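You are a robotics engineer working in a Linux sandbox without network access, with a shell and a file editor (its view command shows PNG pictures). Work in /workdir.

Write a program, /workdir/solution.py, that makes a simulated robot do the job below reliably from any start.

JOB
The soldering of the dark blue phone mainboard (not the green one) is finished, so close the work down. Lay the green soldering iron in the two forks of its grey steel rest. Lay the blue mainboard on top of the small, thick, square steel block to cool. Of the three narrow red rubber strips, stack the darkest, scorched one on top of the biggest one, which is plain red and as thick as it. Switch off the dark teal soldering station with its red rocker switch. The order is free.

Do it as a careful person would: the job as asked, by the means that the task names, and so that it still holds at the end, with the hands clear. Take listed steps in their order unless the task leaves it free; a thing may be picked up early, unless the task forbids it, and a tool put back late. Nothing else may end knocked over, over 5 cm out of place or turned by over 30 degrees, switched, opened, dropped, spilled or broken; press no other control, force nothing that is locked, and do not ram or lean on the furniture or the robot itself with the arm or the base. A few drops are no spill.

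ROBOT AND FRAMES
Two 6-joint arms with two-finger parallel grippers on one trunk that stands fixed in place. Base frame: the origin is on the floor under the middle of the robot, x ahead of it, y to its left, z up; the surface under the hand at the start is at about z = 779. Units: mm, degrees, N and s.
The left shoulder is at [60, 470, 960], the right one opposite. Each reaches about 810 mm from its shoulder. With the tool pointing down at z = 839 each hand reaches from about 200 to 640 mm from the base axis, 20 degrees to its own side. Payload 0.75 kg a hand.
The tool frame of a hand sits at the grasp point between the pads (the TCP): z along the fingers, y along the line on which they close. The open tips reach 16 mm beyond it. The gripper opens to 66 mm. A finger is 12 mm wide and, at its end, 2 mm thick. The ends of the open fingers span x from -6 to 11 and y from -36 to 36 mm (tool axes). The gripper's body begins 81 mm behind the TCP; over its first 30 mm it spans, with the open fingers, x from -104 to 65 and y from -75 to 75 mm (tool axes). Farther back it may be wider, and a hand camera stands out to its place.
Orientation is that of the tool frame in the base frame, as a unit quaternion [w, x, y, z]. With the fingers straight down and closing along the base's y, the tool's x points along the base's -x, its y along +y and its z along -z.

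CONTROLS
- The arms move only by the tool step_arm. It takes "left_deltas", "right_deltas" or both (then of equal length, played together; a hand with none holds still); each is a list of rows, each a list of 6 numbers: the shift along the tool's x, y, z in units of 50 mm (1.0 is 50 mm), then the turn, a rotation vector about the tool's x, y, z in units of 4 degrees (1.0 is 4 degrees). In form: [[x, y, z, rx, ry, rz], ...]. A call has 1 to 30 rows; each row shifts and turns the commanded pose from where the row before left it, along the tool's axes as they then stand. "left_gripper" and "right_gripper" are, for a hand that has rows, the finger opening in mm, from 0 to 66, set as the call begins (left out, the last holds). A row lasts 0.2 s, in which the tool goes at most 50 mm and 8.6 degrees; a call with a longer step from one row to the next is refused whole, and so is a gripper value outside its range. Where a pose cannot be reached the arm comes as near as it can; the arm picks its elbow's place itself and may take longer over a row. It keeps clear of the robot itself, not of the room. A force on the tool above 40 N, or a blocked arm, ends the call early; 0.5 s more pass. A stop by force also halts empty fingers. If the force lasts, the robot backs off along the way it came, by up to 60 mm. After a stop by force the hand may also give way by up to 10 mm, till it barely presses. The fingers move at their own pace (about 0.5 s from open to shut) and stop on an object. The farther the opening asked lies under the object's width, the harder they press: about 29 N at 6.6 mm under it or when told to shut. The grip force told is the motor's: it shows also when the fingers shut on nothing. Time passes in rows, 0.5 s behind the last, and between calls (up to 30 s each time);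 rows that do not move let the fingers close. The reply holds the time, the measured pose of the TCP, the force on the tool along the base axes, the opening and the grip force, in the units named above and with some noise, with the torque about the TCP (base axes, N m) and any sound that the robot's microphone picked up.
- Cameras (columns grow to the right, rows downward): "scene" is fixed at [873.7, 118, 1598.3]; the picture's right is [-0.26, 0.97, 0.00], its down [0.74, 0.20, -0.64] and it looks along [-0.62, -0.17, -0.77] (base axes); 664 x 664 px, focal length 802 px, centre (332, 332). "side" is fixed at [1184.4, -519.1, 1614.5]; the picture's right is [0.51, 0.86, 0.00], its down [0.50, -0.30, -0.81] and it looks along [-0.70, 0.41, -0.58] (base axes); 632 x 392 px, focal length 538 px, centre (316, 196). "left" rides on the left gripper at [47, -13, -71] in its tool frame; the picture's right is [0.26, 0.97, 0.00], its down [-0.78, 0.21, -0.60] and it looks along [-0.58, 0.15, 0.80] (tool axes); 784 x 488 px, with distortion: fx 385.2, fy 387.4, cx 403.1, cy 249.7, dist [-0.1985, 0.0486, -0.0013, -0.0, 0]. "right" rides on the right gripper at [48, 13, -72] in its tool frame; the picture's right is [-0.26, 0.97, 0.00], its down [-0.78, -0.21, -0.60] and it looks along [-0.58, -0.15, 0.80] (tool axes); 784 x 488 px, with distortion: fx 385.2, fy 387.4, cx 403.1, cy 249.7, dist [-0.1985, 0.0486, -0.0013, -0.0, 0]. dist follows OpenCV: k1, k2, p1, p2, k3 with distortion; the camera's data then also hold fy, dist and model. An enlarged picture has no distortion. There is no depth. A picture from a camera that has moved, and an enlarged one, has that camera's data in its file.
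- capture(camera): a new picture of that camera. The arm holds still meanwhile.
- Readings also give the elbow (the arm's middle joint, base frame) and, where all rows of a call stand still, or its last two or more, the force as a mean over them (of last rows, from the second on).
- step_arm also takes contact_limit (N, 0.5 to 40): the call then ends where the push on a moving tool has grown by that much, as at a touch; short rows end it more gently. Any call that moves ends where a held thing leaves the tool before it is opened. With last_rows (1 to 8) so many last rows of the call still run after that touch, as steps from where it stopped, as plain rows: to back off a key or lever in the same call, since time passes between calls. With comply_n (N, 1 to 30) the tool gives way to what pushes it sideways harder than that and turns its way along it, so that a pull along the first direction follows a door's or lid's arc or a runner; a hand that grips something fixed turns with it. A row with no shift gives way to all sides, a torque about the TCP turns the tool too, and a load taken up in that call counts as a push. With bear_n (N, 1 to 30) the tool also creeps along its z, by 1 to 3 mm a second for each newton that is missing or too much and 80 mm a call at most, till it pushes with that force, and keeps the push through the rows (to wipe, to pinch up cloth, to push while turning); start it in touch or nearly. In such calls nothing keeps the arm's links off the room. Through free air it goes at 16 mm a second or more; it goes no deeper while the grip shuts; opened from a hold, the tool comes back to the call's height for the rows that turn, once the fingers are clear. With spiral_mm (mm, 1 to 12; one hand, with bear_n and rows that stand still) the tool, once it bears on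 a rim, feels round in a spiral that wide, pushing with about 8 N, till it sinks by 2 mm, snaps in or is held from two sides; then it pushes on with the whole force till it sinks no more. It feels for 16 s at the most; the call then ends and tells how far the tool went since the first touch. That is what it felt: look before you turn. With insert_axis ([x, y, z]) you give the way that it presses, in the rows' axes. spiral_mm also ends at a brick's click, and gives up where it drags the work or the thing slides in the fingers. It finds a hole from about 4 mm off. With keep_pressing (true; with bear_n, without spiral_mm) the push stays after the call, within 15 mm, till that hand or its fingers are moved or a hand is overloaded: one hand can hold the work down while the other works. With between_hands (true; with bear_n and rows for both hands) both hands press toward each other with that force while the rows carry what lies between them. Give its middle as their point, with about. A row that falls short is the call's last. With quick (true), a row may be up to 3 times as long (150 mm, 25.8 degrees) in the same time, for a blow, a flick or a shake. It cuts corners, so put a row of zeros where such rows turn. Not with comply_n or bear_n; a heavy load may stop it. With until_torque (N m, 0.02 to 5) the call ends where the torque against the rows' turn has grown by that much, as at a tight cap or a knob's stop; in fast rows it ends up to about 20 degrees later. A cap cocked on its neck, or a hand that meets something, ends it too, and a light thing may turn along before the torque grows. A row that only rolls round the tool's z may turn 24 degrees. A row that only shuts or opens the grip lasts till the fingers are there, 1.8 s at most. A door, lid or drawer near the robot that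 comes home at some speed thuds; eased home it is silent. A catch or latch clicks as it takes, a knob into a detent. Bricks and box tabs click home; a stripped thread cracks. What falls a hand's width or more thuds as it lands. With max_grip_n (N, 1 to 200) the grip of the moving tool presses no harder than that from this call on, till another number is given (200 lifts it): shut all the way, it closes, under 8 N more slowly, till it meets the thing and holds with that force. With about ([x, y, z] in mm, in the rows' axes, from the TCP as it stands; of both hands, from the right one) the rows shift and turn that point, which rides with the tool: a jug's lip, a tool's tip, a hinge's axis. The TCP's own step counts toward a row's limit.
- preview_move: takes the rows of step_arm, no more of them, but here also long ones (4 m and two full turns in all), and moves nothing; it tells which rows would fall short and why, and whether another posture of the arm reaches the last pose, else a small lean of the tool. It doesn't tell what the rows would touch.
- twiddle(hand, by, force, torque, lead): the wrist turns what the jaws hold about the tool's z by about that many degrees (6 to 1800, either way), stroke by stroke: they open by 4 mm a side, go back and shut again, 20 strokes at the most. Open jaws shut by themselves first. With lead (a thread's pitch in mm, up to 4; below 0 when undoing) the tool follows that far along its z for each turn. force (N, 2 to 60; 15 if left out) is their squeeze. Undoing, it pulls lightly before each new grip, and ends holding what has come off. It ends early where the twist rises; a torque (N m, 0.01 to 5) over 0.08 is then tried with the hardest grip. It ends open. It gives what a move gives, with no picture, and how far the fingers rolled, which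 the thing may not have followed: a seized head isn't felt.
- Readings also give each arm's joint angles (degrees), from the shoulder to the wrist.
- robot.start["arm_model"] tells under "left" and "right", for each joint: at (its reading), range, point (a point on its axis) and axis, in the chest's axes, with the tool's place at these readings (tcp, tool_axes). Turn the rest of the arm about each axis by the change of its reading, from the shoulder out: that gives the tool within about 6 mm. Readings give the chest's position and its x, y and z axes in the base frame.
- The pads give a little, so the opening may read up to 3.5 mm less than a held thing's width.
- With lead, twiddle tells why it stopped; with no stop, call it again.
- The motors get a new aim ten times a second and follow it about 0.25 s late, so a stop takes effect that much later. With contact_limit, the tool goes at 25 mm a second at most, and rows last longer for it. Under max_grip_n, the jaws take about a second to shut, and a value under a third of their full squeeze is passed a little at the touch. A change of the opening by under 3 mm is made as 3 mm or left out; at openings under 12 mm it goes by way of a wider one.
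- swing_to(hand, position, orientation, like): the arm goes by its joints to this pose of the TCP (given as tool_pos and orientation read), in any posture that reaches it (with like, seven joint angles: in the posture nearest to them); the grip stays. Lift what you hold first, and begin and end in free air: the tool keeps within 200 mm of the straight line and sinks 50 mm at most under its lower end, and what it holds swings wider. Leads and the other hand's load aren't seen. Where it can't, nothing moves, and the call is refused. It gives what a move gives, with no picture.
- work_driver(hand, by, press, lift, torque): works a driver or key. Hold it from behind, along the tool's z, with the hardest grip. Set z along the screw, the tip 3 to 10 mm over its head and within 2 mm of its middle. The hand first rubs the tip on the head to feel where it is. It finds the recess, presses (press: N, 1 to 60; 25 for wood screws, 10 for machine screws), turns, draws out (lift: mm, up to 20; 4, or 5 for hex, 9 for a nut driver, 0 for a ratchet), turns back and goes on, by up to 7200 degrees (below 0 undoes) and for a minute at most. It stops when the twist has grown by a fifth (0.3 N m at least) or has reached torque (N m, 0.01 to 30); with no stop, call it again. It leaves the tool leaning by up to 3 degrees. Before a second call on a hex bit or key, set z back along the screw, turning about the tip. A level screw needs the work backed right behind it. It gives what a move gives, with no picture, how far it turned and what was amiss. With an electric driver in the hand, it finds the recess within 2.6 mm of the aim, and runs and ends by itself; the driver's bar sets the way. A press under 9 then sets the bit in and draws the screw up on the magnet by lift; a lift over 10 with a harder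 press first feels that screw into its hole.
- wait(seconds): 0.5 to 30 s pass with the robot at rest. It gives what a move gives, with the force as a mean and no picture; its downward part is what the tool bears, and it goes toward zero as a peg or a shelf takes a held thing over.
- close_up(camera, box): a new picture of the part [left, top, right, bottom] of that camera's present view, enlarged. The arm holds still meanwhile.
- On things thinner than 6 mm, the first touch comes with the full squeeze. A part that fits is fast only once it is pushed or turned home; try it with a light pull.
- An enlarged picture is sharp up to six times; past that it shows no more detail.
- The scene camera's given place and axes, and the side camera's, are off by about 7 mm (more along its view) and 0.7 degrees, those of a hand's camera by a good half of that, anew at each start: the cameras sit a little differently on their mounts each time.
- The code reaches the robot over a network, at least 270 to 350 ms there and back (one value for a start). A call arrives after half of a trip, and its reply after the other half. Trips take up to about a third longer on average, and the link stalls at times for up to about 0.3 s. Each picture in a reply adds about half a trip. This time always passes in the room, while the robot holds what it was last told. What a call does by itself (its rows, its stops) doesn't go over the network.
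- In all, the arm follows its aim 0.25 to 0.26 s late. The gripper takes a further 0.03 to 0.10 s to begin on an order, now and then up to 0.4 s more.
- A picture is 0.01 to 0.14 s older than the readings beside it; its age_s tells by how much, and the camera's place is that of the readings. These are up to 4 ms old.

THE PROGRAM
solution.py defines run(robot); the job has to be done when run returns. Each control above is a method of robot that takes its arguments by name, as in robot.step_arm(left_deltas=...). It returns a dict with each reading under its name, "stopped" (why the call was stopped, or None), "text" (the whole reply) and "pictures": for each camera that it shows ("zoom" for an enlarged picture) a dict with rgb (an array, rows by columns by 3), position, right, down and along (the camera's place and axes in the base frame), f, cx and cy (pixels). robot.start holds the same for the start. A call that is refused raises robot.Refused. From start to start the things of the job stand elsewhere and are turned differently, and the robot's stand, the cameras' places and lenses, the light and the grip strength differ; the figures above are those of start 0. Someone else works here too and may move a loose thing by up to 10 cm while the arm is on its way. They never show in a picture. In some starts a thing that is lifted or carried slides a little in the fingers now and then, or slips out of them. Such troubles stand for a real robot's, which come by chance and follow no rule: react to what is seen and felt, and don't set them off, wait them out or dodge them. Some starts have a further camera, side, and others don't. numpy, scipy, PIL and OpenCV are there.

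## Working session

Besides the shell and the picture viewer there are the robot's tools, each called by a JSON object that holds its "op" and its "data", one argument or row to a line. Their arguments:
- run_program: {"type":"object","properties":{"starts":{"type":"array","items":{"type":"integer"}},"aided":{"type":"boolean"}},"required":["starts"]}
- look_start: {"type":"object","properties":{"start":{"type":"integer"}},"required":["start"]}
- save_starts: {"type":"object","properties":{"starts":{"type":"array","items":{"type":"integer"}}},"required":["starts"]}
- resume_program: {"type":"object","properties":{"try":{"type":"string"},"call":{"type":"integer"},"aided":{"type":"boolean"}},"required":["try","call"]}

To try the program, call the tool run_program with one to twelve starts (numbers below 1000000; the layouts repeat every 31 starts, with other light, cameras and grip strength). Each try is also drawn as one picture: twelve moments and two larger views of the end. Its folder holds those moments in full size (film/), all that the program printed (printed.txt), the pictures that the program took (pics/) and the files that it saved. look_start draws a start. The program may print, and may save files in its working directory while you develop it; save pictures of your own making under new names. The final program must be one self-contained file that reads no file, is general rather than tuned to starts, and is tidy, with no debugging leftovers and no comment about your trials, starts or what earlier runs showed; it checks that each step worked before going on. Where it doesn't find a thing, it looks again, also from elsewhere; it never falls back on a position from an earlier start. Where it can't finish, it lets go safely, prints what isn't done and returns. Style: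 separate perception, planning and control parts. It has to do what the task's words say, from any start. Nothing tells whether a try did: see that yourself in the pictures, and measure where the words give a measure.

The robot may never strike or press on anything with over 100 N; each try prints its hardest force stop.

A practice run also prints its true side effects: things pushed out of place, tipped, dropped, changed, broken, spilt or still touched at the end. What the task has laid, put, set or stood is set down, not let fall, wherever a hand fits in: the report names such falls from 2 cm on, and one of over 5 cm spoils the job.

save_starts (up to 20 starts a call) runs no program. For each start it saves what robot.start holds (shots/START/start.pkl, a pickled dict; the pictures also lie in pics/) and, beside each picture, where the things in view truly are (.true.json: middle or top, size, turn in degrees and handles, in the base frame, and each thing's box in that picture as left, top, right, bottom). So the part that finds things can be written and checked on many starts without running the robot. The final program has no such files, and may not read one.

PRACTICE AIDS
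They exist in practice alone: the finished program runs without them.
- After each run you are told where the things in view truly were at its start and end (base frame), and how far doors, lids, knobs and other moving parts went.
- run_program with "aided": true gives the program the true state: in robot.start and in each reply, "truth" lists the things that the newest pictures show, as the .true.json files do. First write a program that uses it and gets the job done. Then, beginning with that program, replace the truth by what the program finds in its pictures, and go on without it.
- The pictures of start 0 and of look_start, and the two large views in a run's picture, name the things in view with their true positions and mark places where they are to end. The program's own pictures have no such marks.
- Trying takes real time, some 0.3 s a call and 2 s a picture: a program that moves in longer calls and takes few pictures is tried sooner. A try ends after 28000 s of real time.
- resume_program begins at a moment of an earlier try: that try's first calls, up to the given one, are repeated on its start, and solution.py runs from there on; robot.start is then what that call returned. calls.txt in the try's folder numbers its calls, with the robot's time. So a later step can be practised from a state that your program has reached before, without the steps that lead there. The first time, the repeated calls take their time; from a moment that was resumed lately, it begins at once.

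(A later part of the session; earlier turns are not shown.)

```bash
cd /workdir && cat src/30_things.py
```

```text
# ======================================================================================
# Perception: where the things are
# ======================================================================================

def tones(rgb):
    """Brightness, redness and blueness on a log scale, so that shade changes only the first."""
    red, green, blue = np.moveaxis(np.log(np.float32(rgb) + 8), -1, 0)
    return np.stack([(red + green + blue) / 3, red - green, blue - green], -1)


def reddish(rgb):
    _, red, blue = np.moveaxis(tones(rgb), -1, 0)
    return (red > 0.25) & (red < 1.15) & (blue < 0.03) & (blue > -0.6 * red - 0.05)


def white_balance(views):
    """The gains that give the red pad its usual colour in the pictures of one camera."""
    plans = [Plan.of([view], WORK_AREA, PAD_Z, 2.0) for view in views]
    pad = np.concatenate([plan.rgb[reddish(plan.rgb)] for plan in plans])
    return np.array([140, 72, 59]) / np.median(pad, 0) if len(pad) > 500 else np.ones(3)


@dataclass(frozen=True)
class Material:
    """The ranges of the three tones and of the fine grain, in balanced pictures."""
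    light: tuple = (0, 9)
    red: tuple = (-9, 9)
    blue: tuple = (-9, 9)
    grain: tuple = (-9, 9)

    def match(self, layers):
        """How well the tones and the grain fit these ranges, from 0 to 1."""
        return np.prod([np.clip(1 + np.minimum(layer - low, high - layer) / slack, 0, 1) for layer, (low, high), slack
                        in zip(layers, astuple(self), (0.25, 0.05, 0.05, 0.025))], 0)

    def share(self, plan):
        """The match of each cell of a plan with 1 mm cells."""
        sharp = tones(plan.rgb)
        grain = np.sqrt(np.abs(cv2.cornerMinEigenVal(sharp[..., 0], 7)))
        return self.match([*cv2.split(plan.smooth(sharp, 1.2)), grain]) * plan.seen


def pieces(start, end):
    """The middle part of an edge, cut into short pieces."""
    start, end = np.array(start, float), np.array(end, float)
    count = int(np.clip(round(np.linalg.norm(end - start) / 15), 1, 5))
    stops = np.linspace(start + 0.1 * (end - start), end - 0.1 * (end - start), count + 1)
    return list(zip(stops, stops[1:]))


@dataclass(frozen=True)
class Box:
    """A kind of thing. Its frame has x along its length and the origin in the middle of its top."""
    name: str
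    length: float
    width: float
    depth: float                        # from the origin down to where it rests
    material: Material
    surround: Material = None
    trust: float = 0.75                 # the weight of an edge at which the material does not end
    least: float = 0.3                  # the lowest score that counts as a sighting
    stand: float = 0.0                  # the height of what it is mounted on

    def corners(self):
        return np.array([[1, 1, 0], [-1, 1, 0], [-1, -1, 0], [1, -1, 0]]) * [self.length / 2, self.width / 2, 0]

    def rim(self):
        return list(zip(self.corners(), np.roll(self.corners(), -1, 0)))

    def edges(self, eye):
        """The edges that show from `eye`; the first four are the outline."""
        drop = self.depth * UP
        return self.rim() + [(a - drop, b - drop) for a, b in self.rim()
                             if self.depth > 4.5 and unit(eye - a) @ unit(a + b) > 0.2]


class Handle(Box):
    """Round, with the origin on its axis and the thick end toward +x."""

    def edges(self, eye):
        axis = np.array([1.0, 0, 0])
        across = unit(np.cross(eye, axis))
        stretches = ((-30, 5.5), (48, 5.9)), ((-56, 3.6), (-34, 4.8)), ((51, 6.8), (61, 7.2))
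        edges = [tuple(x * axis + side * radius * across for x, radius in ends) for ends in stretches for side in (-1, 1)]
        for sign, radius in ((-1, 3.0), (1, 5.0)):
            end = sign * self.length / 2 * axis
            end = end - radius * np.cross(axis, across) * np.clip(3 * sign * unit(eye - end)[0], -1, 1)
            edges.insert(2, (end - 3 * across, end + 3 * across))
        return edges


class Board(Box):
    """Straight along one side, notched along the other."""

    def edges(self, eye):
        lines = [[(-30, -20.5), (30, -20.5)], [(30, -20), (30, 10)], [(-30.4, -20), (-28.4, 13)], [(-8, 20.3), (11, 20.3)],
                 [(17, 17.5), (26, 17.5)], [(-24, 20.5), (-15, 20.5)]]
        return [([*a, 0], [*b, 0]) for a, b in lines]


class Rest(Box):
    """A plate with two forks on it."""
    FORK_X, FORK_BED, FORK_TOP = 40.0, 20.0, 36.0

    def edges(self, eye):
        edges = self.rim()
        for x in (-self.FORK_X, self.FORK_X):
            for face in (x - 2, x + 2):
                edges.append(([face, -12, self.FORK_BED], [face, 12, self.FORK_BED]))
            near = x + 2 * np.sign(eye[0] - x)
            edges += [([near, s * 16.5, self.FORK_BED], [near, s * 22, self.FORK_TOP - 1]) for s in (-1, 1)]
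        return edges


REST = Rest("iron rest", 130, 50, 4, Material((4.05, 5.1), (-0.06, 0.025), (-0.02, 0.08), (0, 0.04)), least=0.25)
BLOCK = Box("steel block", 39.5, 39.5, 20, Material((4.6, 9), (-0.04, 0.06), (-0.07, 0.04), (0, 0.035)), least=0.42)
PLAIN = Box("biggest strip", 104, 28, 7, Material(red=(0.53, 0.63), blue=(-0.145, -0.06)))
SCORCHED = Box("scorched strip", 97.5, 26, 8, Material(red=(0.28, 0.5), blue=(-0.15, -0.06)), least=0.34)
IRON = Handle("soldering iron", 127, 12, 6.3, Material(red=(-9, -0.2), blue=(-9, -0.18)), trust=0.1)
BOARD = Board("blue mainboard", 60, 41, 2, Material((3.65, 5), (-0.22, 0.05), (-0.01, 0.19), (0.055, 9)),
              surround=Material(grain=(0, 0.05)), trust=0.4, least=0.2)
ROCKER = Box("station's rocker", 20, 13, 4, Material(red=(0.45, 9), blue=(-0.07, 0.2)),
             surround=Material((3.7, 5), (-0.3, -0.07), (-0.04, 0.14)), stand=49)
MAT = Material(red=(-9, -0.4), blue=(0.0, 9))


@dataclass
class Thing:
    kind: Box
    pose: Pose
    score: float = 0.0                  # how well its edges and its colour match, from 0 to 1
    shown: float = 0.0                  # the share of it that is in view

    @property
    def yaw(self):
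        return bearing(self.pose.R[:, 0])

    @property
    def tilt(self):
        return float(np.degrees(np.arccos(min(1.0, self.pose.R[2, 2]))))

    @property
    def lowest(self):
        return self.pose.outer(self.kind.corners())[:, 2].min() - self.kind.depth

    def covering(self, view):
        """The view with the pixels that show this thing marked as hidden."""
        kind = self.kind
        xs = np.linspace(-kind.length / 2 - 2, kind.length / 2 + 2, 20)
        points = self.pose.outer(list(product(xs, np.array([-1, 1]) * (kind.width / 2 + 2), (0, -kind.depth))))
        ahead = unit(view.pose.inner(points))[:, 2] > 0.5
        hidden = np.uint8(view.hidden)
        cv2.fillConvexPoly(hidden, cv2.convexHull(np.int32(view.project(points[ahead]))), 1)
        return replace(view, hidden=hidden > 0)

    def patch(self, views, length, width, x=0.0, z=0.0, cell=1.0):
        """The pictures redrawn in the thing's own axes."""
        local = [view.at(self.pose.inverse() @ view.pose) for view in views]
        return Plan.of(local, [x - length / 2, x + length / 2, -width / 2, width / 2], z, cell)


@dataclass
class Ground:
    """What things may lie on above the bench: heights with their outlines, the highest first."""
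    layers: list

    @classmethod
    def of(cls, views):
        plan, layers = Plan.of(views, WORK_AREA, MAT_Z, 1.0), []
        for z, mask in ((PAD_Z, reddish(plan.rgb)), (MAT_Z, MAT.share(plan) > 0.5)):
            solid = cv2.morphologyEx(np.uint8(mask), cv2.MORPH_OPEN, np.ones((5, 5)))
            outlines = cv2.findContours(solid, cv2.RETR_EXTERNAL, cv2.CHAIN_APPROX_SIMPLE)[0]
            if outlines:
                hull = cv2.convexHull(max(outlines, key=lambda outline: cv2.contourArea(cv2.convexHull(outline))))
                layers.append((z, views[0].lift(plan.points(hull[:, 0, ::-1]), z)))
        return cls(layers)

    def under(self, support, seat):
        """This ground with a thing on it that bears others `seat` over its origin."""
        return Ground([(support.pose.p[2] + seat, support.pose.outer(support.kind.corners()))] + self.layers)

    def place(self, kind, pose, view):
        """The pose moved along the view's line of sight until the thing rests on something."""
        for z, outline in self.layers + [(BENCH_Z, None)]:
            point = view.lift(pose.p, z + kind.stand + kind.depth)
            if outline is None or cv2.pointPolygonTest(np.float32(outline[:, :2]), point[:2].tolist(), False) >= 0:
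                return Pose(point, pose.R)


def candidates(kind, plan, count):
    """The poses at which a rectangle of the kind's size has its colour inside and edges all round."""
    share = np.where(plan.seen, kind.material.share(plan), 0.3)
    sure = np.float32(cv2.erode(np.uint8(plan.seen), np.ones((5, 5))))
    layers = [np.float32(layer[::2, ::2]) for layer in
              (cv2.blur(share, (3, 3)), plan.smooth(tones(plan.rgb), 1.3), sure)]
    length, width = round(kind.length / 2), round(kind.width / 2)
    size = np.array(layers[0].shape[::-1])
    span = int(np.hypot(*size))
    found = []
    for yaw in np.arange(0, 90 if length == width else 180, 5.0):
        warp = cv2.getRotationMatrix2D(tuple(size / 2), -yaw, 1.0)
        warp[:, 2] += (span - size) / 2
        inside, image, seen = (cv2.warpAffine(layer, warp, (span, span)) for layer in layers)
        score = cv2.blur(inside, (width, length)) ** 2
        for axis, window, half in ((1, (1, length), kind.width / 4), (0, (width, 1), kind.length / 4)):
            step = (np.roll(image, 1, axis) - np.roll(image, -1, axis)) * seen[..., None]
            strength = np.linalg.norm(cv2.blur(step, window), axis=2)
            edge = strength / (strength + 0.1) + 0.4 * (1 - cv2.blur(seen, window))
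            edge = np.sqrt(np.abs(cv2.dilate(edge, np.ones((3, 3)))))
            score *= np.roll(edge, round(half), axis) * np.roll(edge, -round(half), axis)
        peaks = np.argwhere((score == cv2.dilate(score, np.ones((9, 9)))) & (score > 0.03))
        cells = np.c_[peaks[:, ::-1], np.ones(len(peaks))] @ cv2.invertAffineTransform(warp).T
        found += zip(score[tuple(peaks.T)], plan.points(2 * cells[:, ::-1]), [yaw] * len(peaks))
    chosen = []
    for _, point, yaw in sorted(found, key=lambda peak: -peak[0]):
        if len(chosen) < count and all(np.linalg.norm(point - other.p) > 0.4 * kind.width for other in chosen):
            chosen.append(Pose(point, turn(yaw * UP)))
    return chosen + [pose.nudged(np.r_[0, 0, 0, 180 * UP]) for pose in chosen if isinstance(kind, (Handle, Board))]


class EdgeScan:
    """The steps in colour that the pictures show across each piece of a thing's edges."""
    STRIDE, SAMPLES = 0.25, 14

    def __init__(self, kind, pose, views, span):
        self.offsets = np.arange(-span, span + 0.1, self.STRIDE)
        scans = [self.scan(kind, pose, view) for view in views]
        self.sides, self.motion, self.crests, self.free = (np.concatenate(part) for part in zip(*scans))

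    def scan(self, kind, pose, view):
        eye = view.pose.p
        edges = [pieces(*edge) for edge in kind.edges(pose.inner(eye))]
        sides = np.repeat(np.arange(len(edges)), [len(edge) for edge in edges])
        ends = pose.outer(np.concatenate(edges))
        middles = ends.mean(1)
        across = unit(np.cross(ends[:, 1] - ends[:, 0], middles - eye))
        across *= np.where(across @ (pose.p - eye) > 0, -1, 1)[:, None]
        motion = np.c_[across, np.radians(np.cross(middles - pose.p, across))]
        along = np.linspace(ends[:, 0], ends[:, 1], self.SAMPLES, axis=1)
        pixels = view.project(along[:, None] + self.offsets[:, None, None] * across[:, None, None])
        u, v = np.float32(pixels).reshape(-1, self.SAMPLES, 2).transpose(2, 0, 1)
        shape = pixels.shape[:3]
        free = cv2.remap(view.free(), u, v, cv2.INTER_NEAREST).reshape(shape).mean(2) > 0.9
        free = minimum_filter1d(free, 7, axis=1)
        samples = tones(cv2.remap(view.rgb, u, v, cv2.INTER_LINEAR)).reshape(shape + (3,))
        profile, grain = samples.mean(2), 0.4 * np.abs(np.diff(samples[..., 0])).mean(2)
        blur = max(0.45, 0.8 * np.linalg.norm(pose.p - eye) / view.focal[0]) / self.STRIDE
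        strength = 2.5 * blur * np.linalg.norm(gaussian_filter1d(profile, blur, axis=1, order=1) * [1, 1.5, 1], axis=2)
        crests = (strength == maximum_filter1d(strength, 3, axis=1)) * free * strength ** 2 / (strength ** 2 + 0.01)
        inside = kind.material.match([*np.moveaxis(profile, -1, 0), grain])
        leaving = np.clip(-20 * gaussian_filter1d(inside, 8, axis=1, order=1, mode="nearest") / 0.8, 0, 1)
        crests *= np.where(sides[:, None] < 4, kind.trust + (1 - kind.trust) * leaving, 1)
        seen = free.any(1)
        return sides[seen], motion[seen], crests[seen], free[seen]

    def evidence(self, steps, softness):
        """For each step of the thing's pose and each piece: how well an edge shows, and if it could."""
        nearness = np.exp(-0.5 * ((self.offsets[:, None] - self.offsets) / softness) ** 2)
        table = (self.crests[:, None] * nearness).max(2)
        index = np.rint((steps @ self.motion.T - self.offsets[0]) / self.STRIDE).astype(int)
        where = np.arange(len(table)), np.clip(index, 0, len(self.offsets) - 1)
        return table[where] * (index == where[1]), self.free[where]


LEVEL, ASKEW, IN_HAND = (2.5, 2.5, 0, 0, 0, 2), (4, 4, 5, 5, 7, 4), (4, 1, 2, 2, 9, 2)      # spreads for refit


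def refit(thing, views, spread):
    """Lays the thing's edges on the pictures'. `spread` is how far its pose may be off, in its own axes."""
    random = np.random.default_rng(0)
    kind, pose, spread = thing.kind, thing.pose, np.array(spread, float)
    axes = np.kron(np.eye(2), pose.R)
    for width, stages in ((1.0, (2.0, 1.3, 0.9)), (0.25, (0.9, 0.6))):
        scan = EdgeScan(kind, pose, views, 5 + width * 3 * spread[:3].max())
        steps = (random.normal(size=(10000, 6)) * width * spread) @ axes.T
        for softness in stages:
            evidence, free = scan.evidence(steps, softness)
            stray = ((steps + pose.minus(thing.pose)) @ axes / np.maximum(spread, 1e-6)) ** 2
            best = steps[np.argsort(0.15 * stray.sum(1) - np.where(free, evidence, 0.35).sum(1))[:60]]
            jitter = random.multivariate_normal(np.zeros(6), np.cov(best.T), 2000)
            steps = np.r_[best, best[random.integers(60, size=2000)] + 0.6 * jitter]
        pose = pose.nudged(best[0])
    evidence, free = (table[0] for table in scan.evidence(best[:1], 1.2))
    lenient = scan.evidence(best[:1], 2.0)[0][0]
    sides = [lenient[free & (scan.sides == side)] for side in range(4)]
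    worst = min([side.mean() for side in sides if len(side)], default=0.0)
    thing = Thing(kind, pose)
    colour, thing.shown = colour_match(thing, views)
    thing.score = evidence[free].sum() / max(free.sum(), 1) * (0.4 + 0.6 * worst) * colour
    thing.dbg = (evidence[free].sum() / max(free.sum(), 1), worst, colour)
    return thing


def refit_held(thing, tool, view):
    """Like refit, for a thing in the fingers, which may have swung about their tips."""
    tips = tool.outer(TIP * UP)
    fits = []
    for angle in (0, -13, 13, -26, 26):
        swing = turn(angle * tool.R[:, 1])
        fit = refit(Thing(thing.kind, Pose(tips + swing @ (thing.pose.p - tips), swing @ thing.pose.R)), [view], IN_HAND)
        fits.append((fit.score * (0.7 if angle else 1), fit))
    return max(fits, key=lambda entry: entry[0])[1]


def colour_match(thing, views):
    """How well the thing's top and what is round it have their colours, and how much of the top shows."""
    kind = thing.kind
    plan = thing.patch(views, kind.length + 20, kind.width + 20)
    x, y, _ = np.moveaxis(np.abs(plan.grid()), -1, 0)
    margin = np.minimum(kind.length / 2 - x, kind.width / 2 - y)
    match = 1.0
    for material, region in ((kind.material, margin > 2), (kind.surround, margin < -5)):
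        if material is not None:
            match *= material.share(plan)[region].sum() / max(plan.seen[region].sum(), 1)
    return match, plan.seen[margin > 0].mean()


def sighted(thing, shown, share=1.0):
    """Whether enough of the thing shows, and its score reaches that share of its kind's least."""
    return thing.score > share * thing.kind.least and thing.shown > shown


def find(kind, views, ground, near=None):
    """The best match for a kind of thing, lying level or askew, in pictures from one place; or None."""
    if near is None:
        area, z = WORK_AREA, MAT_Z + kind.stand + kind.depth
    else:
        (x, y, z), span = near.p, kind.length / 2 + 70
        area = [x - span, x + span, y - span, y + span]
    poses = candidates(kind, Plan.of(views, area, z, 1.0), 5) + ([] if near is None else [Pose(near.p, turn(bearing(near.R[:, 0]) * UP))])
    level = [refit(Thing(kind, ground.place(kind, pose, views[0])), views, LEVEL) for pose in poses]
    level.sort(key=lambda thing: -thing.score)
    askew = [refit(thing, views, ASKEW) for thing in level[:2]]
    ranked = [(thing.score * weight, thing) for things, weight in ((level, 1.0), (askew, 0.6))
              for thing in things if sighted(thing, 0.8, 1 / np.sqrt(weight))]
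    return max(ranked, key=lambda entry: entry[0], default=(0, None))[1]


def rocker_marks(rocker, view):
    """Where the camera sees the white O and I on the rocker, at the rocker's height, or None."""
    plan = rocker.patch([view], 60, 60, cell=0.25)
    _, red, _ = cv2.split(tones(plan.rgb))
    body = np.uint8((red > 0.5) & plan.seen)
    count, labels, stats, _ = cv2.connectedComponentsWithStats(body)
    if count < 2:
        return None
    hull = cv2.convexHull(cv2.findNonZero(np.uint8(labels == 1 + stats[1:, cv2.CC_STAT_AREA].argmax())))
    body = cv2.fillConvexPoly(np.zeros_like(body), hull, 1)
    face = cv2.erode(body, np.ones((9, 9))) > 0
    if face.sum() < 1500 or not plan.seen[cv2.dilate(body, np.ones((7, 7))) > 0].all():
        return None
    green = cv2.GaussianBlur(np.float32(plan.rgb[..., 1]), (0, 0), 1.0)
    white = face * (green - cv2.morphologyEx(green, cv2.MORPH_OPEN, np.ones((27, 27))))
    count, labels, stats, centres = cv2.connectedComponentsWithStats(np.uint8(white > 0.4 * white.max()))
    if count < 3:
        return None
    ring, bar = 1 + np.argsort(-stats[1:, cv2.CC_STAT_AREA])[:2]
    marks = plan.points(centres[[ring, bar], ::-1])
    return rocker.pose.outer(marks) if 4 < np.linalg.norm(marks[0] - marks[1]) < 11 else None


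def lamp_lit(rocker, view):
    """Whether a lamp shines beyond the rocker's I end, which is its +x; None if that place is hidden."""
    plan = rocker.patch([view], 16, 28, x=26.5, z=-rocker.kind.depth, cell=0.5)
    if plan.seen.mean() < 0.97:
        return None
    light = plan.rgb.max(2)
    spots = cv2.erode(light, cv2.getStructuringElement(cv2.MORPH_ELLIPSE, (7, 7)))[3:-3, 3:-3]
    note("glow", spots.max() / np.median(light))
    return bool(spots.max() > 1.45 * np.median(light))


def crossing(eyes, points):
    """Where the lines from the cameras through the points meet, and by how much they miss it."""
    across = [np.eye(3) - np.outer(ray, ray) for ray in unit(np.subtract(points, eyes))]
    point = np.linalg.solve(sum(across), sum(a @ eye for a, eye in zip(across, eyes)))
    return point, max(np.linalg.norm(a @ (point - eye)) for a, eye in zip(across, eyes))
```

```bash
cd /workdir && cat src/35_eyes.py src/40_planning.py src/50_control.py
```

```text
class Eyes:
    """Takes pictures, and hands them out with true camera poses and balanced colours."""
    TILE = 250.0                        # mm of bench across one close-up

    def __init__(self, robot, arms):
        """The arms must be out of the scene camera's way."""
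        self.robot, self.arms = robot, arms
        self.overview = View.of(robot.capture(camera="scene")["pictures"]["scene"])
        self.first = [self.overview] + self.close_ups(WORK_AREA)
        self.gains = {"scene": white_balance([self.overview])}
        self.localiser = Localiser(Landmarks(self.first, WORK_AREA), {hand: arm.chain for hand, arm in arms.items()})
        for hand, arm in arms.items():
            arm.offsets = self.localiser.offsets[hand]

    def close_ups(self, area):
        size = np.array(self.overview.rgb.shape[1::-1])
        x, y = np.meshgrid(np.linspace(*area[:2], 21), np.linspace(*area[2:], 21))
        points = np.c_[x.ravel(), y.ravel(), np.full(x.size, PAD_Z)]
        side = self.TILE * self.overview.focal[0] / np.linalg.norm(points.mean(0) - self.overview.pose.p)
        pixels = self.overview.project(points)
        pixels = pixels[((pixels > 0) & (pixels < size)).all(1)]
        if not len(pixels):
            return []
        starts = [np.linspace(low, high - side, int(np.ceil((high - low) / side))) if high - low > side
                  else [(low + high - side) / 2] for low, high in zip(pixels.min(0), pixels.max(0))]
        views = []
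        for corner in product(*starts):
            corner = np.clip(corner, 0, size - side)
            if ((pixels > corner) & (pixels < corner + side)).all(1).mean() > 0.03:
                box = [int(edge) for edge in np.r_[corner, corner + side]]
                views.append(View.of(self.robot.close_up(camera="scene", box=box)["pictures"]["zoom"]))
        return views

    def corrected(self, views):
        return [view.at(self.localiser.scene_pose()).balanced(self.gains["scene"]) for view in views]

    def scene(self, area=WORK_AREA):
        return self.corrected(self.close_ups(area))

    def snapshot(self, arm):
        return arm.joints, View.of(self.robot.capture(camera=arm.hand)["pictures"][arm.hand])

    def calibrate(self, arm, snapshots):
        """Learns the hand camera's mount and colours and the joints' offsets; False if it cannot."""
        hand, localiser = arm.hand, self.localiser
        views = [view.at(arm.chain.pose(joints).inverse() @ view.pose) for joints, view in snapshots]
        mount = fit_mount(views, OPEN)
        if mount is None:
            return False
        localiser.mounts[hand] = mount
        views = [replace(view, hidden=finger_mask(view.at(mount), OPEN)) for view in views]
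        waiting = [(joints, view) for (joints, _), view in zip(snapshots, views)]
        for _ in range(2):
            waiting = [shot for shot in waiting if not localiser.add(hand, *shot).agreed]
        placed = [shot for shot in localiser.shots if shot.hand == hand and shot.agreed > 40]
        note("calib", hand, [(s.agreed, len(s.marks)) for s in localiser.shots], localiser.offsets[hand], localiser.scene_step)
        if len(placed) < 2:
            return False
        self.gains[hand] = white_balance([shot.view for shot in placed])
        return True

    def hand(self, arm, learn=False):
        """A picture from the hand. With `learn` it first serves to improve the joints' offsets."""
        joints, view = self.snapshot(arm)
        view.hidden = finger_mask(view.at(self.localiser.mounts[arm.hand]), arm.opening)
        if learn:
            self.localiser.add(arm.hand, joints, view)
        return keep(view.at(self.localiser.camera_pose(arm.hand, joints)).balanced(self.gains[arm.hand]))


# ======================================================================================
# Planning
# ======================================================================================

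TIP_MIDDLE = np.array([2.6, 0, TIP])    # in tool axes; the fingertip's edge runs along x
TIP_HEEL = np.array([7.9, 0, TIP])      # the end of that edge which is lowest in a lean
SAFE_Z = 900.0                          # an empty hand clears everything on the bench from here
MOST_HEADING = 110.0                    # beyond this the gripper's motor would point at the trunk


@dataclass(frozen=True)
class Task:
    """Lay `item` on `support`."""
    words: str
    item: Box
    support: Box
    seat: float                         # the height of the seat over the support's origin
    middle: float                       # the place along the item that goes over that origin
    offsets: tuple                      # where along the item it may be gripped
    gap: float                          # between the item and each open finger
    clearance: float                    # between the fingertips and what the item lies on
    force: float
    carry_z: float                      # the height of the item's underside on the way
    looks: tuple                        # (ahead, aside) of the support: from there the loaded hand sees it
    slack: tuple                        # allowed along, across and in degrees

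    @property
    def period(self):
        return 90 if self.support.length == self.support.width else 180

    @property
    def opening(self):
        return min(self.item.width + 2 * self.gap, OPEN)

    def goals(self, support):
        centre = support.pose.p + (self.seat + self.item.depth) * UP
        yaws = support.yaw + np.arange(0, 360, self.period)
        return [Pose(centre - self.middle * direction(yaw), turn(yaw * UP)) for yaw in yaws]

    def near(self, thing, support):
        """Whether the item may hide some of the support, or lie on it."""
        return np.linalg.norm(thing.pose.p - support.pose.p) < (self.item.length + self.support.length) / 2 - 5

    def fulfilled(self, thing, support):
        along, across, height = self.goals(support)[0].R.T @ (thing.pose.outer([self.middle, 0, 0]) - support.pose.p)
        height -= self.seat + self.item.depth
        errors = np.abs([along, across, wrap(thing.yaw - support.yaw, self.period)])
        note("  placed", np.array([along, across, height, errors[2], thing.tilt]))
        return bool((errors <= self.slack).all() and abs(height) < 9 and thing.tilt < 10)


IRON_TASK = Task("the iron in its rest", IRON, REST, seat=Rest.FORK_BED, middle=8,
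                 offsets=(10, 0, 20, -10), gap=10, clearance=1.2, force=200,
                 carry_z=829, looks=((-20, 0), (60, 0)), slack=(14, 10, 10))
STRIP_TASK = Task("the scorched strip on the biggest one", SCORCHED, PLAIN, seat=0, middle=0,
                  offsets=(0, -11, 11, -22, 22, -33, 33), gap=6.5, clearance=1.8, force=200,
                  carry_z=824, looks=((15, -48), (15, 48)), slack=(12, 5, 8))
BOARD_TASK = Task("the mainboard on the block", BOARD, BLOCK, seat=0, middle=0,
                  offsets=(6, 0, -6, 14, -14), gap=6.5, clearance=0, force=14,
                  carry_z=824, looks=((-70, 0), (15, -60), (15, 60)), slack=(10, 10, 45))
TASKS = IRON_TASK, STRIP_TASK, BOARD_TASK


@dataclass
class Grip:
    hand: str
    hold: np.ndarray                    # the fingertips' middle in the thing's frame
    facing: int                         # 1 if the hand's camera looks along the thing's x, else -1
    lean: float

    def heading(self, pose):
        return bearing(self.facing * pose.R[:, 0])

    def tool(self, pose):
        """The tool's pose when it holds a thing that has the given pose."""
        tool = tool_pose(pose.outer(self.hold), self.heading(pose), self.lean)
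        tips = tool.R @ TIP_MIDDLE
        return tool.shifted(-np.r_[tips[:2], tool.R[2] @ TIP_HEEL])


def clutter(task, thing, others, views):
    """For each offset, how crowded the two spots are where the fingers would come down."""
    kind = thing.kind
    plan = thing.patch(views, kind.length + 20, kind.width + 50, z=-kind.depth)
    points = plan.grid()
    smooth = plan.smooth(tones(plan.rgb), 0.8)
    edges = np.sqrt(sum((np.gradient(smooth, axis=axis) ** 2).sum(2) for axis in (0, 1)))
    crowd = 4 * np.clip(edges / 0.12 - 0.25, 0, 1) * plan.seen
    for other in others:
        x, y, z = np.moveaxis(other.pose.inner(thing.pose.outer(points)), -1, 0)
        margin = 1 - 0.4 * z
        crowd += 12 * ((z < -1) & (np.abs(x) < other.kind.length / 2 + margin) & (np.abs(y) < other.kind.width / 2 + margin))
    aside = np.abs(points[..., 1]) - kind.width / 2
    spots = (aside > 2.5) & (aside < task.gap + 4)
    return [crowd[spots & (np.abs(points[..., 0] - offset) < 8)].mean() for offset in task.offsets]


def feasible(arm, grip, pose):
    tool = grip.tool(pose)
    return abs(grip.heading(pose)) < MOST_HEADING and arm.reaches(tool) and arm.reaches(tool.shifted(40 * UP))


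def plan_goal(task, arm, grip, pose, support):
    """The reachable way to lay the item on its support that turns it least, or None."""
    goals = sorted(task.goals(support), key=lambda goal: abs(grip.heading(goal) - grip.heading(pose)))
    return next((goal for goal in goals if feasible(arm, grip, goal)), None)


def plan_look(task, grip, start, goal):
    """Where the tool stops to show its camera the support, and the cost of going by way of it.

    A stop toward the bench's near edge costs more, since a thing that slips there falls far."""
    tool, heading = grip.tool(goal), grip.heading(goal)
    axes = np.array([direction(heading), direction(heading + 90)])[:, :2]
    options = []
    for look in task.looks:
        stop = goal.outer([task.middle, 0, 0])[:2] + look @ axes
        way = np.linalg.norm(stop - start.p[:2]) + np.linalg.norm(stop - tool.p[:2])
        risk = max(min(start.p[0], tool.p[0]) - stop[0], 0)
        options.append((Pose(np.r_[stop, tool.p[2]], tool.R), way / 200 + risk / 20))
    return min(options, key=lambda option: option[1])


def plan_approach(task, start, stop, support):
    """The way to `stop`, seen from above. The iron is first lined up with the forks, clear of their prongs."""
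    if task.support is not REST:
        return [stop]
    along = support.pose.inner(start.p)[0]
    return [Pose(support.pose.outer([np.clip(along, -115, 115), 0, 0]), stop.R), stop]


def plan_grip(task, arms, thing, support, crowding):
    """The cheapest grip with which one of the arms can both take the item and lay it down."""
    options = []
    for lean in (0, 12, 25):
        for arm, (offset, crowd), facing in product(arms, zip(task.offsets, crowding), (1, -1)):
            grip = Grip(arm.hand, np.array([offset, 0, task.clearance - task.item.depth], float), facing, lean)
            goal = feasible(arm, grip, thing.pose) and plan_goal(task, arm, grip, thing.pose, support)
            if goal:
                reach = sum(np.linalg.norm(pose.p - arm.chain.pivots[0]) for pose in (thing.pose, goal))
                cost = crowd + ((offset - task.offsets[0]) / 33) ** 2 + 0.005 * offset * facing + reach / 400
                options.append((cost + plan_look(task, grip, grip.tool(thing.pose), goal)[1], grip))
        if options:
            return min(options, key=lambda option: option[0])[1]
    raise Failed(f"no hand can bring the {thing.kind.name} to the {support.kind.name}")


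def lookout(point, heading):
    """A pose from which the hand's camera shows the whole of a thing between the open fingers."""
    aside = 25 * direction(heading + 90)
    return tool_pose(point + 112 * UP - 40 * direction(heading) + aside * np.sign(aside[0] + 1e-3), heading)


def plan_press(arms, point):
    """The arm, and its tool's pose with the fingertips' heel on the point."""
    for lean, arm in product((18, 25, 32, 40), arms):
        tool = tool_pose(point, bearing(point - arm.chain.pivots[0]), lean)
        tool = tool.shifted(-tool.R @ TIP_HEEL)
        if all(arm.reaches(tool.shifted(15 * unit(point - arm.chain.pivots[0]) + rise * UP)) for rise in (-15, 60)):
            return arm, tool
    raise Failed("no hand reaches the rocker")


def parking(hand):
    return tool_pose([250, 620 if hand == "left" else -620, 1120], 0)


def survey_poses(hand):
    """Views of the hand's half of the bench, in many postures of the arm."""
    side = 1 if hand == "left" else -1
    return [tool_pose([x, side * y, z], side * heading, lean) for x, y, z, heading, lean in (
        (290, 140, 970, -10, 0), (330, 130, 930, -75, 0), (400, 30, 930, 50, 8), (350, 90, 930, -25, 25),
        (400, 250, 1000, -50, -10), (400, 100, 1010, 0, -10), (280, 230, 1010, 0, -10), (480, 130, 1010, -20, 0))]


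# ======================================================================================
# Control
# ======================================================================================

class Arm:
    """Moves one arm to true poses, leading each joint by as much as its friction holds it back."""
    FRICTION = np.array([0.15, 1.08, 0.33, 0.05, 0.15, 0.1])
    SAG = np.array([0.0, -0.45, 0.05, 0.0, -0.05, 0.0])

    def __init__(self, robot, hand):
        self.robot, self.hand = robot, hand
        self.chain = Chain(robot.start["arm_model"][hand], np.array(robot.start["chest position"]))
        self.offsets = np.zeros(6)
        self.read(robot.start)
        self.aim, self.sag = self.joints.copy(), self.SAG.copy()

    def read(self, reply):
        """Takes in the readings; the tool's position is told more finely than the joints' angles."""
        joints = np.array(reply[f"{self.hand}_joint angles"])[self.chain.used]
        point = self.chain.pose(joints).p
        rest = np.r_[reply[f"{self.hand}_tool_pos"] - point, 0, 0, 0]
        self.joints = joints + np.linalg.lstsq(self.chain.jacobian(joints, point), rest, rcond=1e-2)[0]
        self.force = reply[f"{self.hand}_ft_force"]
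        self.opening = reply[f"{self.hand}_grip_width"]
        self.squeeze = reply[f"{self.hand}_grip_force"]

    @property
    def pose(self):
        return self.chain.pose(self.joints + self.offsets)

    def joints_for(self, goal):
        """The true joint angles at `goal` with the elbow up and the wrist unflipped, or None."""
        sight = bearing(goal.p - self.chain.pivots[0]) - bearing(self.chain.tool.p - self.chain.pivots[0])
        seed = self.chain.home.copy()
        seed[0] += wrap(sight) * self.chain.axes[0, 2]
        twist = turn_vector(goal.R @ self.chain.pose(seed).R.T)[2]
        seed[5] = wrap(seed[5] + twist * np.sign(self.chain.axes[5, 2]))
        return self.chain.solve(goal, seed)

    def reaches(self, goal):
        joints = self.joints_for(goal)
        return joints is not None and joints[2] > 22 and abs(joints[5]) < 165

    def within_reach(self, goal):
        """The goal, drawn in toward the shoulder as far as needed."""
        inward = unit((self.chain.pivots[0] - goal.p) * [1, 1, 0])
        return next((pose for pose in (goal.shifted(d * inward) for d in range(0, 300, 10)) if self.reaches(pose)), goal)

    @staticmethod
    def between(start, end, share):
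        """The pose part of the way from `start` to `end`; the heading never passes through 180."""
        swing = bearing(-end.R[:, 0]) - bearing(-start.R[:, 0])
        rest = turn_vector(start.R.T @ turn(-swing * UP) @ end.R)
        return Pose(start.p + share * (end.p - start.p), turn(share * swing * UP) @ start.R @ turn(share * rest))

    def rows(self, aim, pace):
        start, end = self.chain.pose(self.aim), self.chain.pose(aim)
        angle = 50 * np.linalg.norm(self.between(start, end, 0.02).minus(start)[3:])
        count = int(np.ceil(max(np.linalg.norm(end.p - start.p) / pace, angle / min(7.5, pace / 3), 1)))
        shares = np.linspace(0, 1, count + 1)
        if count > 2:
            shares = np.r_[shares[:-1], 1 - np.array([0.45, 0.15, 0]) / count]
        poses = [self.between(start, end, share) for share in shares]
        steps = [a.inverse() @ b for a, b in zip(poses, poses[1:])]
        return [np.r_[step.p / 50, turn_vector(step.R) / 4].tolist() for step in steps]

    def send(self, rows, **options):
        """Plays the rows, and returns what was heard meanwhile."""
        heard = ""
        for first in range(0, len(rows), 30):
            try:
                reply = self.robot.step_arm(**{f"{self.hand}_deltas": rows[first:first + 30]}, **options)
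            except self.robot.Refused as refusal:
                raise Failed(f"a move was refused: {refusal}") from refusal
            self.read(reply)
            heard += str(reply.get("heard") or "")
            if reply["stopped"] or "out of reach" in reply["text"]:
                self.aim, self.sag = self.joints.copy(), self.SAG.copy()
                raise Failed(f"the {self.hand} arm stopped short: {reply['stopped'] or 'out of reach'}")
        return heard

    def move(self, goal, pace=35.0, opening=None, free=True):
        """One straight move at `pace` mm a row. In a free move the lead is learnt anew."""
        target = self.joints_for(goal)
        if target is None:
            raise Failed(f"the {self.hand} hand cannot reach {goal.p.round()}")
        before = self.joints
        travel = target - self.offsets - before
        nearly = self.chain.solve(self.between(self.pose, goal, 0.9), target)
        sense = np.sign(travel if nearly is None else target - nearly)
        lead = np.where(np.abs(travel) > 0.08, self.sag + sense * self.FRICTION, self.aim - before)
        aim = target - self.offsets + lead
        options = {} if opening is None else {f"{self.hand}_gripper": float(opening)}
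        heard = self.send(self.rows(aim, pace), **options)
        self.aim = aim
        if free:
            lag = aim - self.joints - self.sag
            slid = (self.joints - before) * sense > 0.15
            beyond = lag - np.clip(lag, -self.FRICTION, self.FRICTION)
            self.sag += np.where(slid, 0.7 * (lag - sense * self.FRICTION), beyond)
        return heard

    def settle(self, goal, pace=20.0, opening=None, within=1.0):
        """Moves to `goal` and corrects until the fingertips are over it and level."""
        for _ in range(4):
            error = goal.minus(self.pose)
            tips = goal.outer(TIP * UP) - self.pose.outer(TIP * UP)
            there = np.hypot(*tips[:2]) < within and abs(tips[2]) < 3 * within and np.abs(error[3:]).max() < 0.8 * within
            if there and opening is None:
                break
            self.move(goal, pace if np.linalg.norm(tips) > 8 else 6.0, opening)
            opening = None

    def shift_aim(self, aim):
        heard = self.send(self.rows(aim, 3))
        self.aim = aim
        return heard

    def push_down(self, depth):
        """Lowers the aim with the leads unchanged, so that the joints go on sliding as they did."""
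        step = np.linalg.solve(self.chain.jacobian(self.joints, self.pose.p), [0, 0, -depth, 0, 0, 0])
        return self.shift_aim(self.aim + step)

    def ease(self):
        """Takes the pressure off what the tool rests on, without moving."""
        self.shift_aim(self.joints + self.sag - [0, 0.7 * self.FRICTION[1], 0, 0, 0, 0])

    def touch(self, goal, above, beyond, firm):
        """Steps down from `above` the goal to `beyond` it, until something holds the tool back by `firm` mm.

        It takes one step more if the force has not risen too. Returns the height over the goal at which
        the tool then bears lightly, or None."""
        self.move(goal.shifted(above * UP), 5, free=False)
        height = self.pose.p[2] - goal.p[2]
        lag, forces = max(height - above - 4, 0), [self.force[2]]
        trace = [(height, self.force[2])]
        while height > 0.3 - beyond:
            step = min(height + beyond, 1.3)
            self.push_down(step)
            before, height = height, self.pose.p[2] - goal.p[2]
            lag = max(lag + 0.85 * step - (before - height), 0)
            trace.append((height, self.force[2]))
            if lag >= firm + (0 if self.force[2] > np.median(forces) + 2 else 1.1):
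                note("  touch", " ".join("%.1f/%.0f" % t for t in trace), goal.minus(self.pose))
                return height
            forces.append(self.force[2])
        note("  no touch", " ".join("%.1f/%.0f" % t for t in trace), goal.minus(self.pose))
        return None

    def rise(self, z):
        if self.pose.p[2] < z - 5:
            self.move(self.within_reach(self.pose.at_height(z)), 12)

    def travel(self, goal, opening=None):
        """Takes the empty hand to `goal` by a way that keeps clear of the bench."""
        goal = self.within_reach(goal)
        distance = np.linalg.norm((goal.p - self.pose.p)[:2])
        if distance > 60:
            self.rise(SAFE_Z)
        if distance > 280:
            low = min(goal, self.pose, key=lambda pose: pose.p[2])
            self.move(self.within_reach(low.at_height(max(low.p[2], 1010))), 45, opening)
        elif distance > 60 and goal.p[2] < SAFE_Z - 20:
            self.move(self.within_reach(goal.at_height(SAFE_Z)), 35, opening)
        self.move(goal, 45 if goal.p[2] > SAFE_Z else 20, opening)

    def back_off(self):
        """Lifts the hand clear of the bench. Shut fingers open just above it, so as to drag nothing."""
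        if self.squeeze > 3 and self.opening > 3:
            self.move(self.pose.shifted(6 * UP), 3)
            self.grip(min(self.opening + 18, OPEN))
        self.rise(SAFE_Z)

    def grip(self, opening, force=200.0):
        self.send([[0.0] * 6] * 2, **{f"{self.hand}_gripper": float(opening), "max_grip_n": force})

    def holds(self, kind):
        return self.squeeze > 3 and kind.width - 7 < self.opening < kind.width + 6
```

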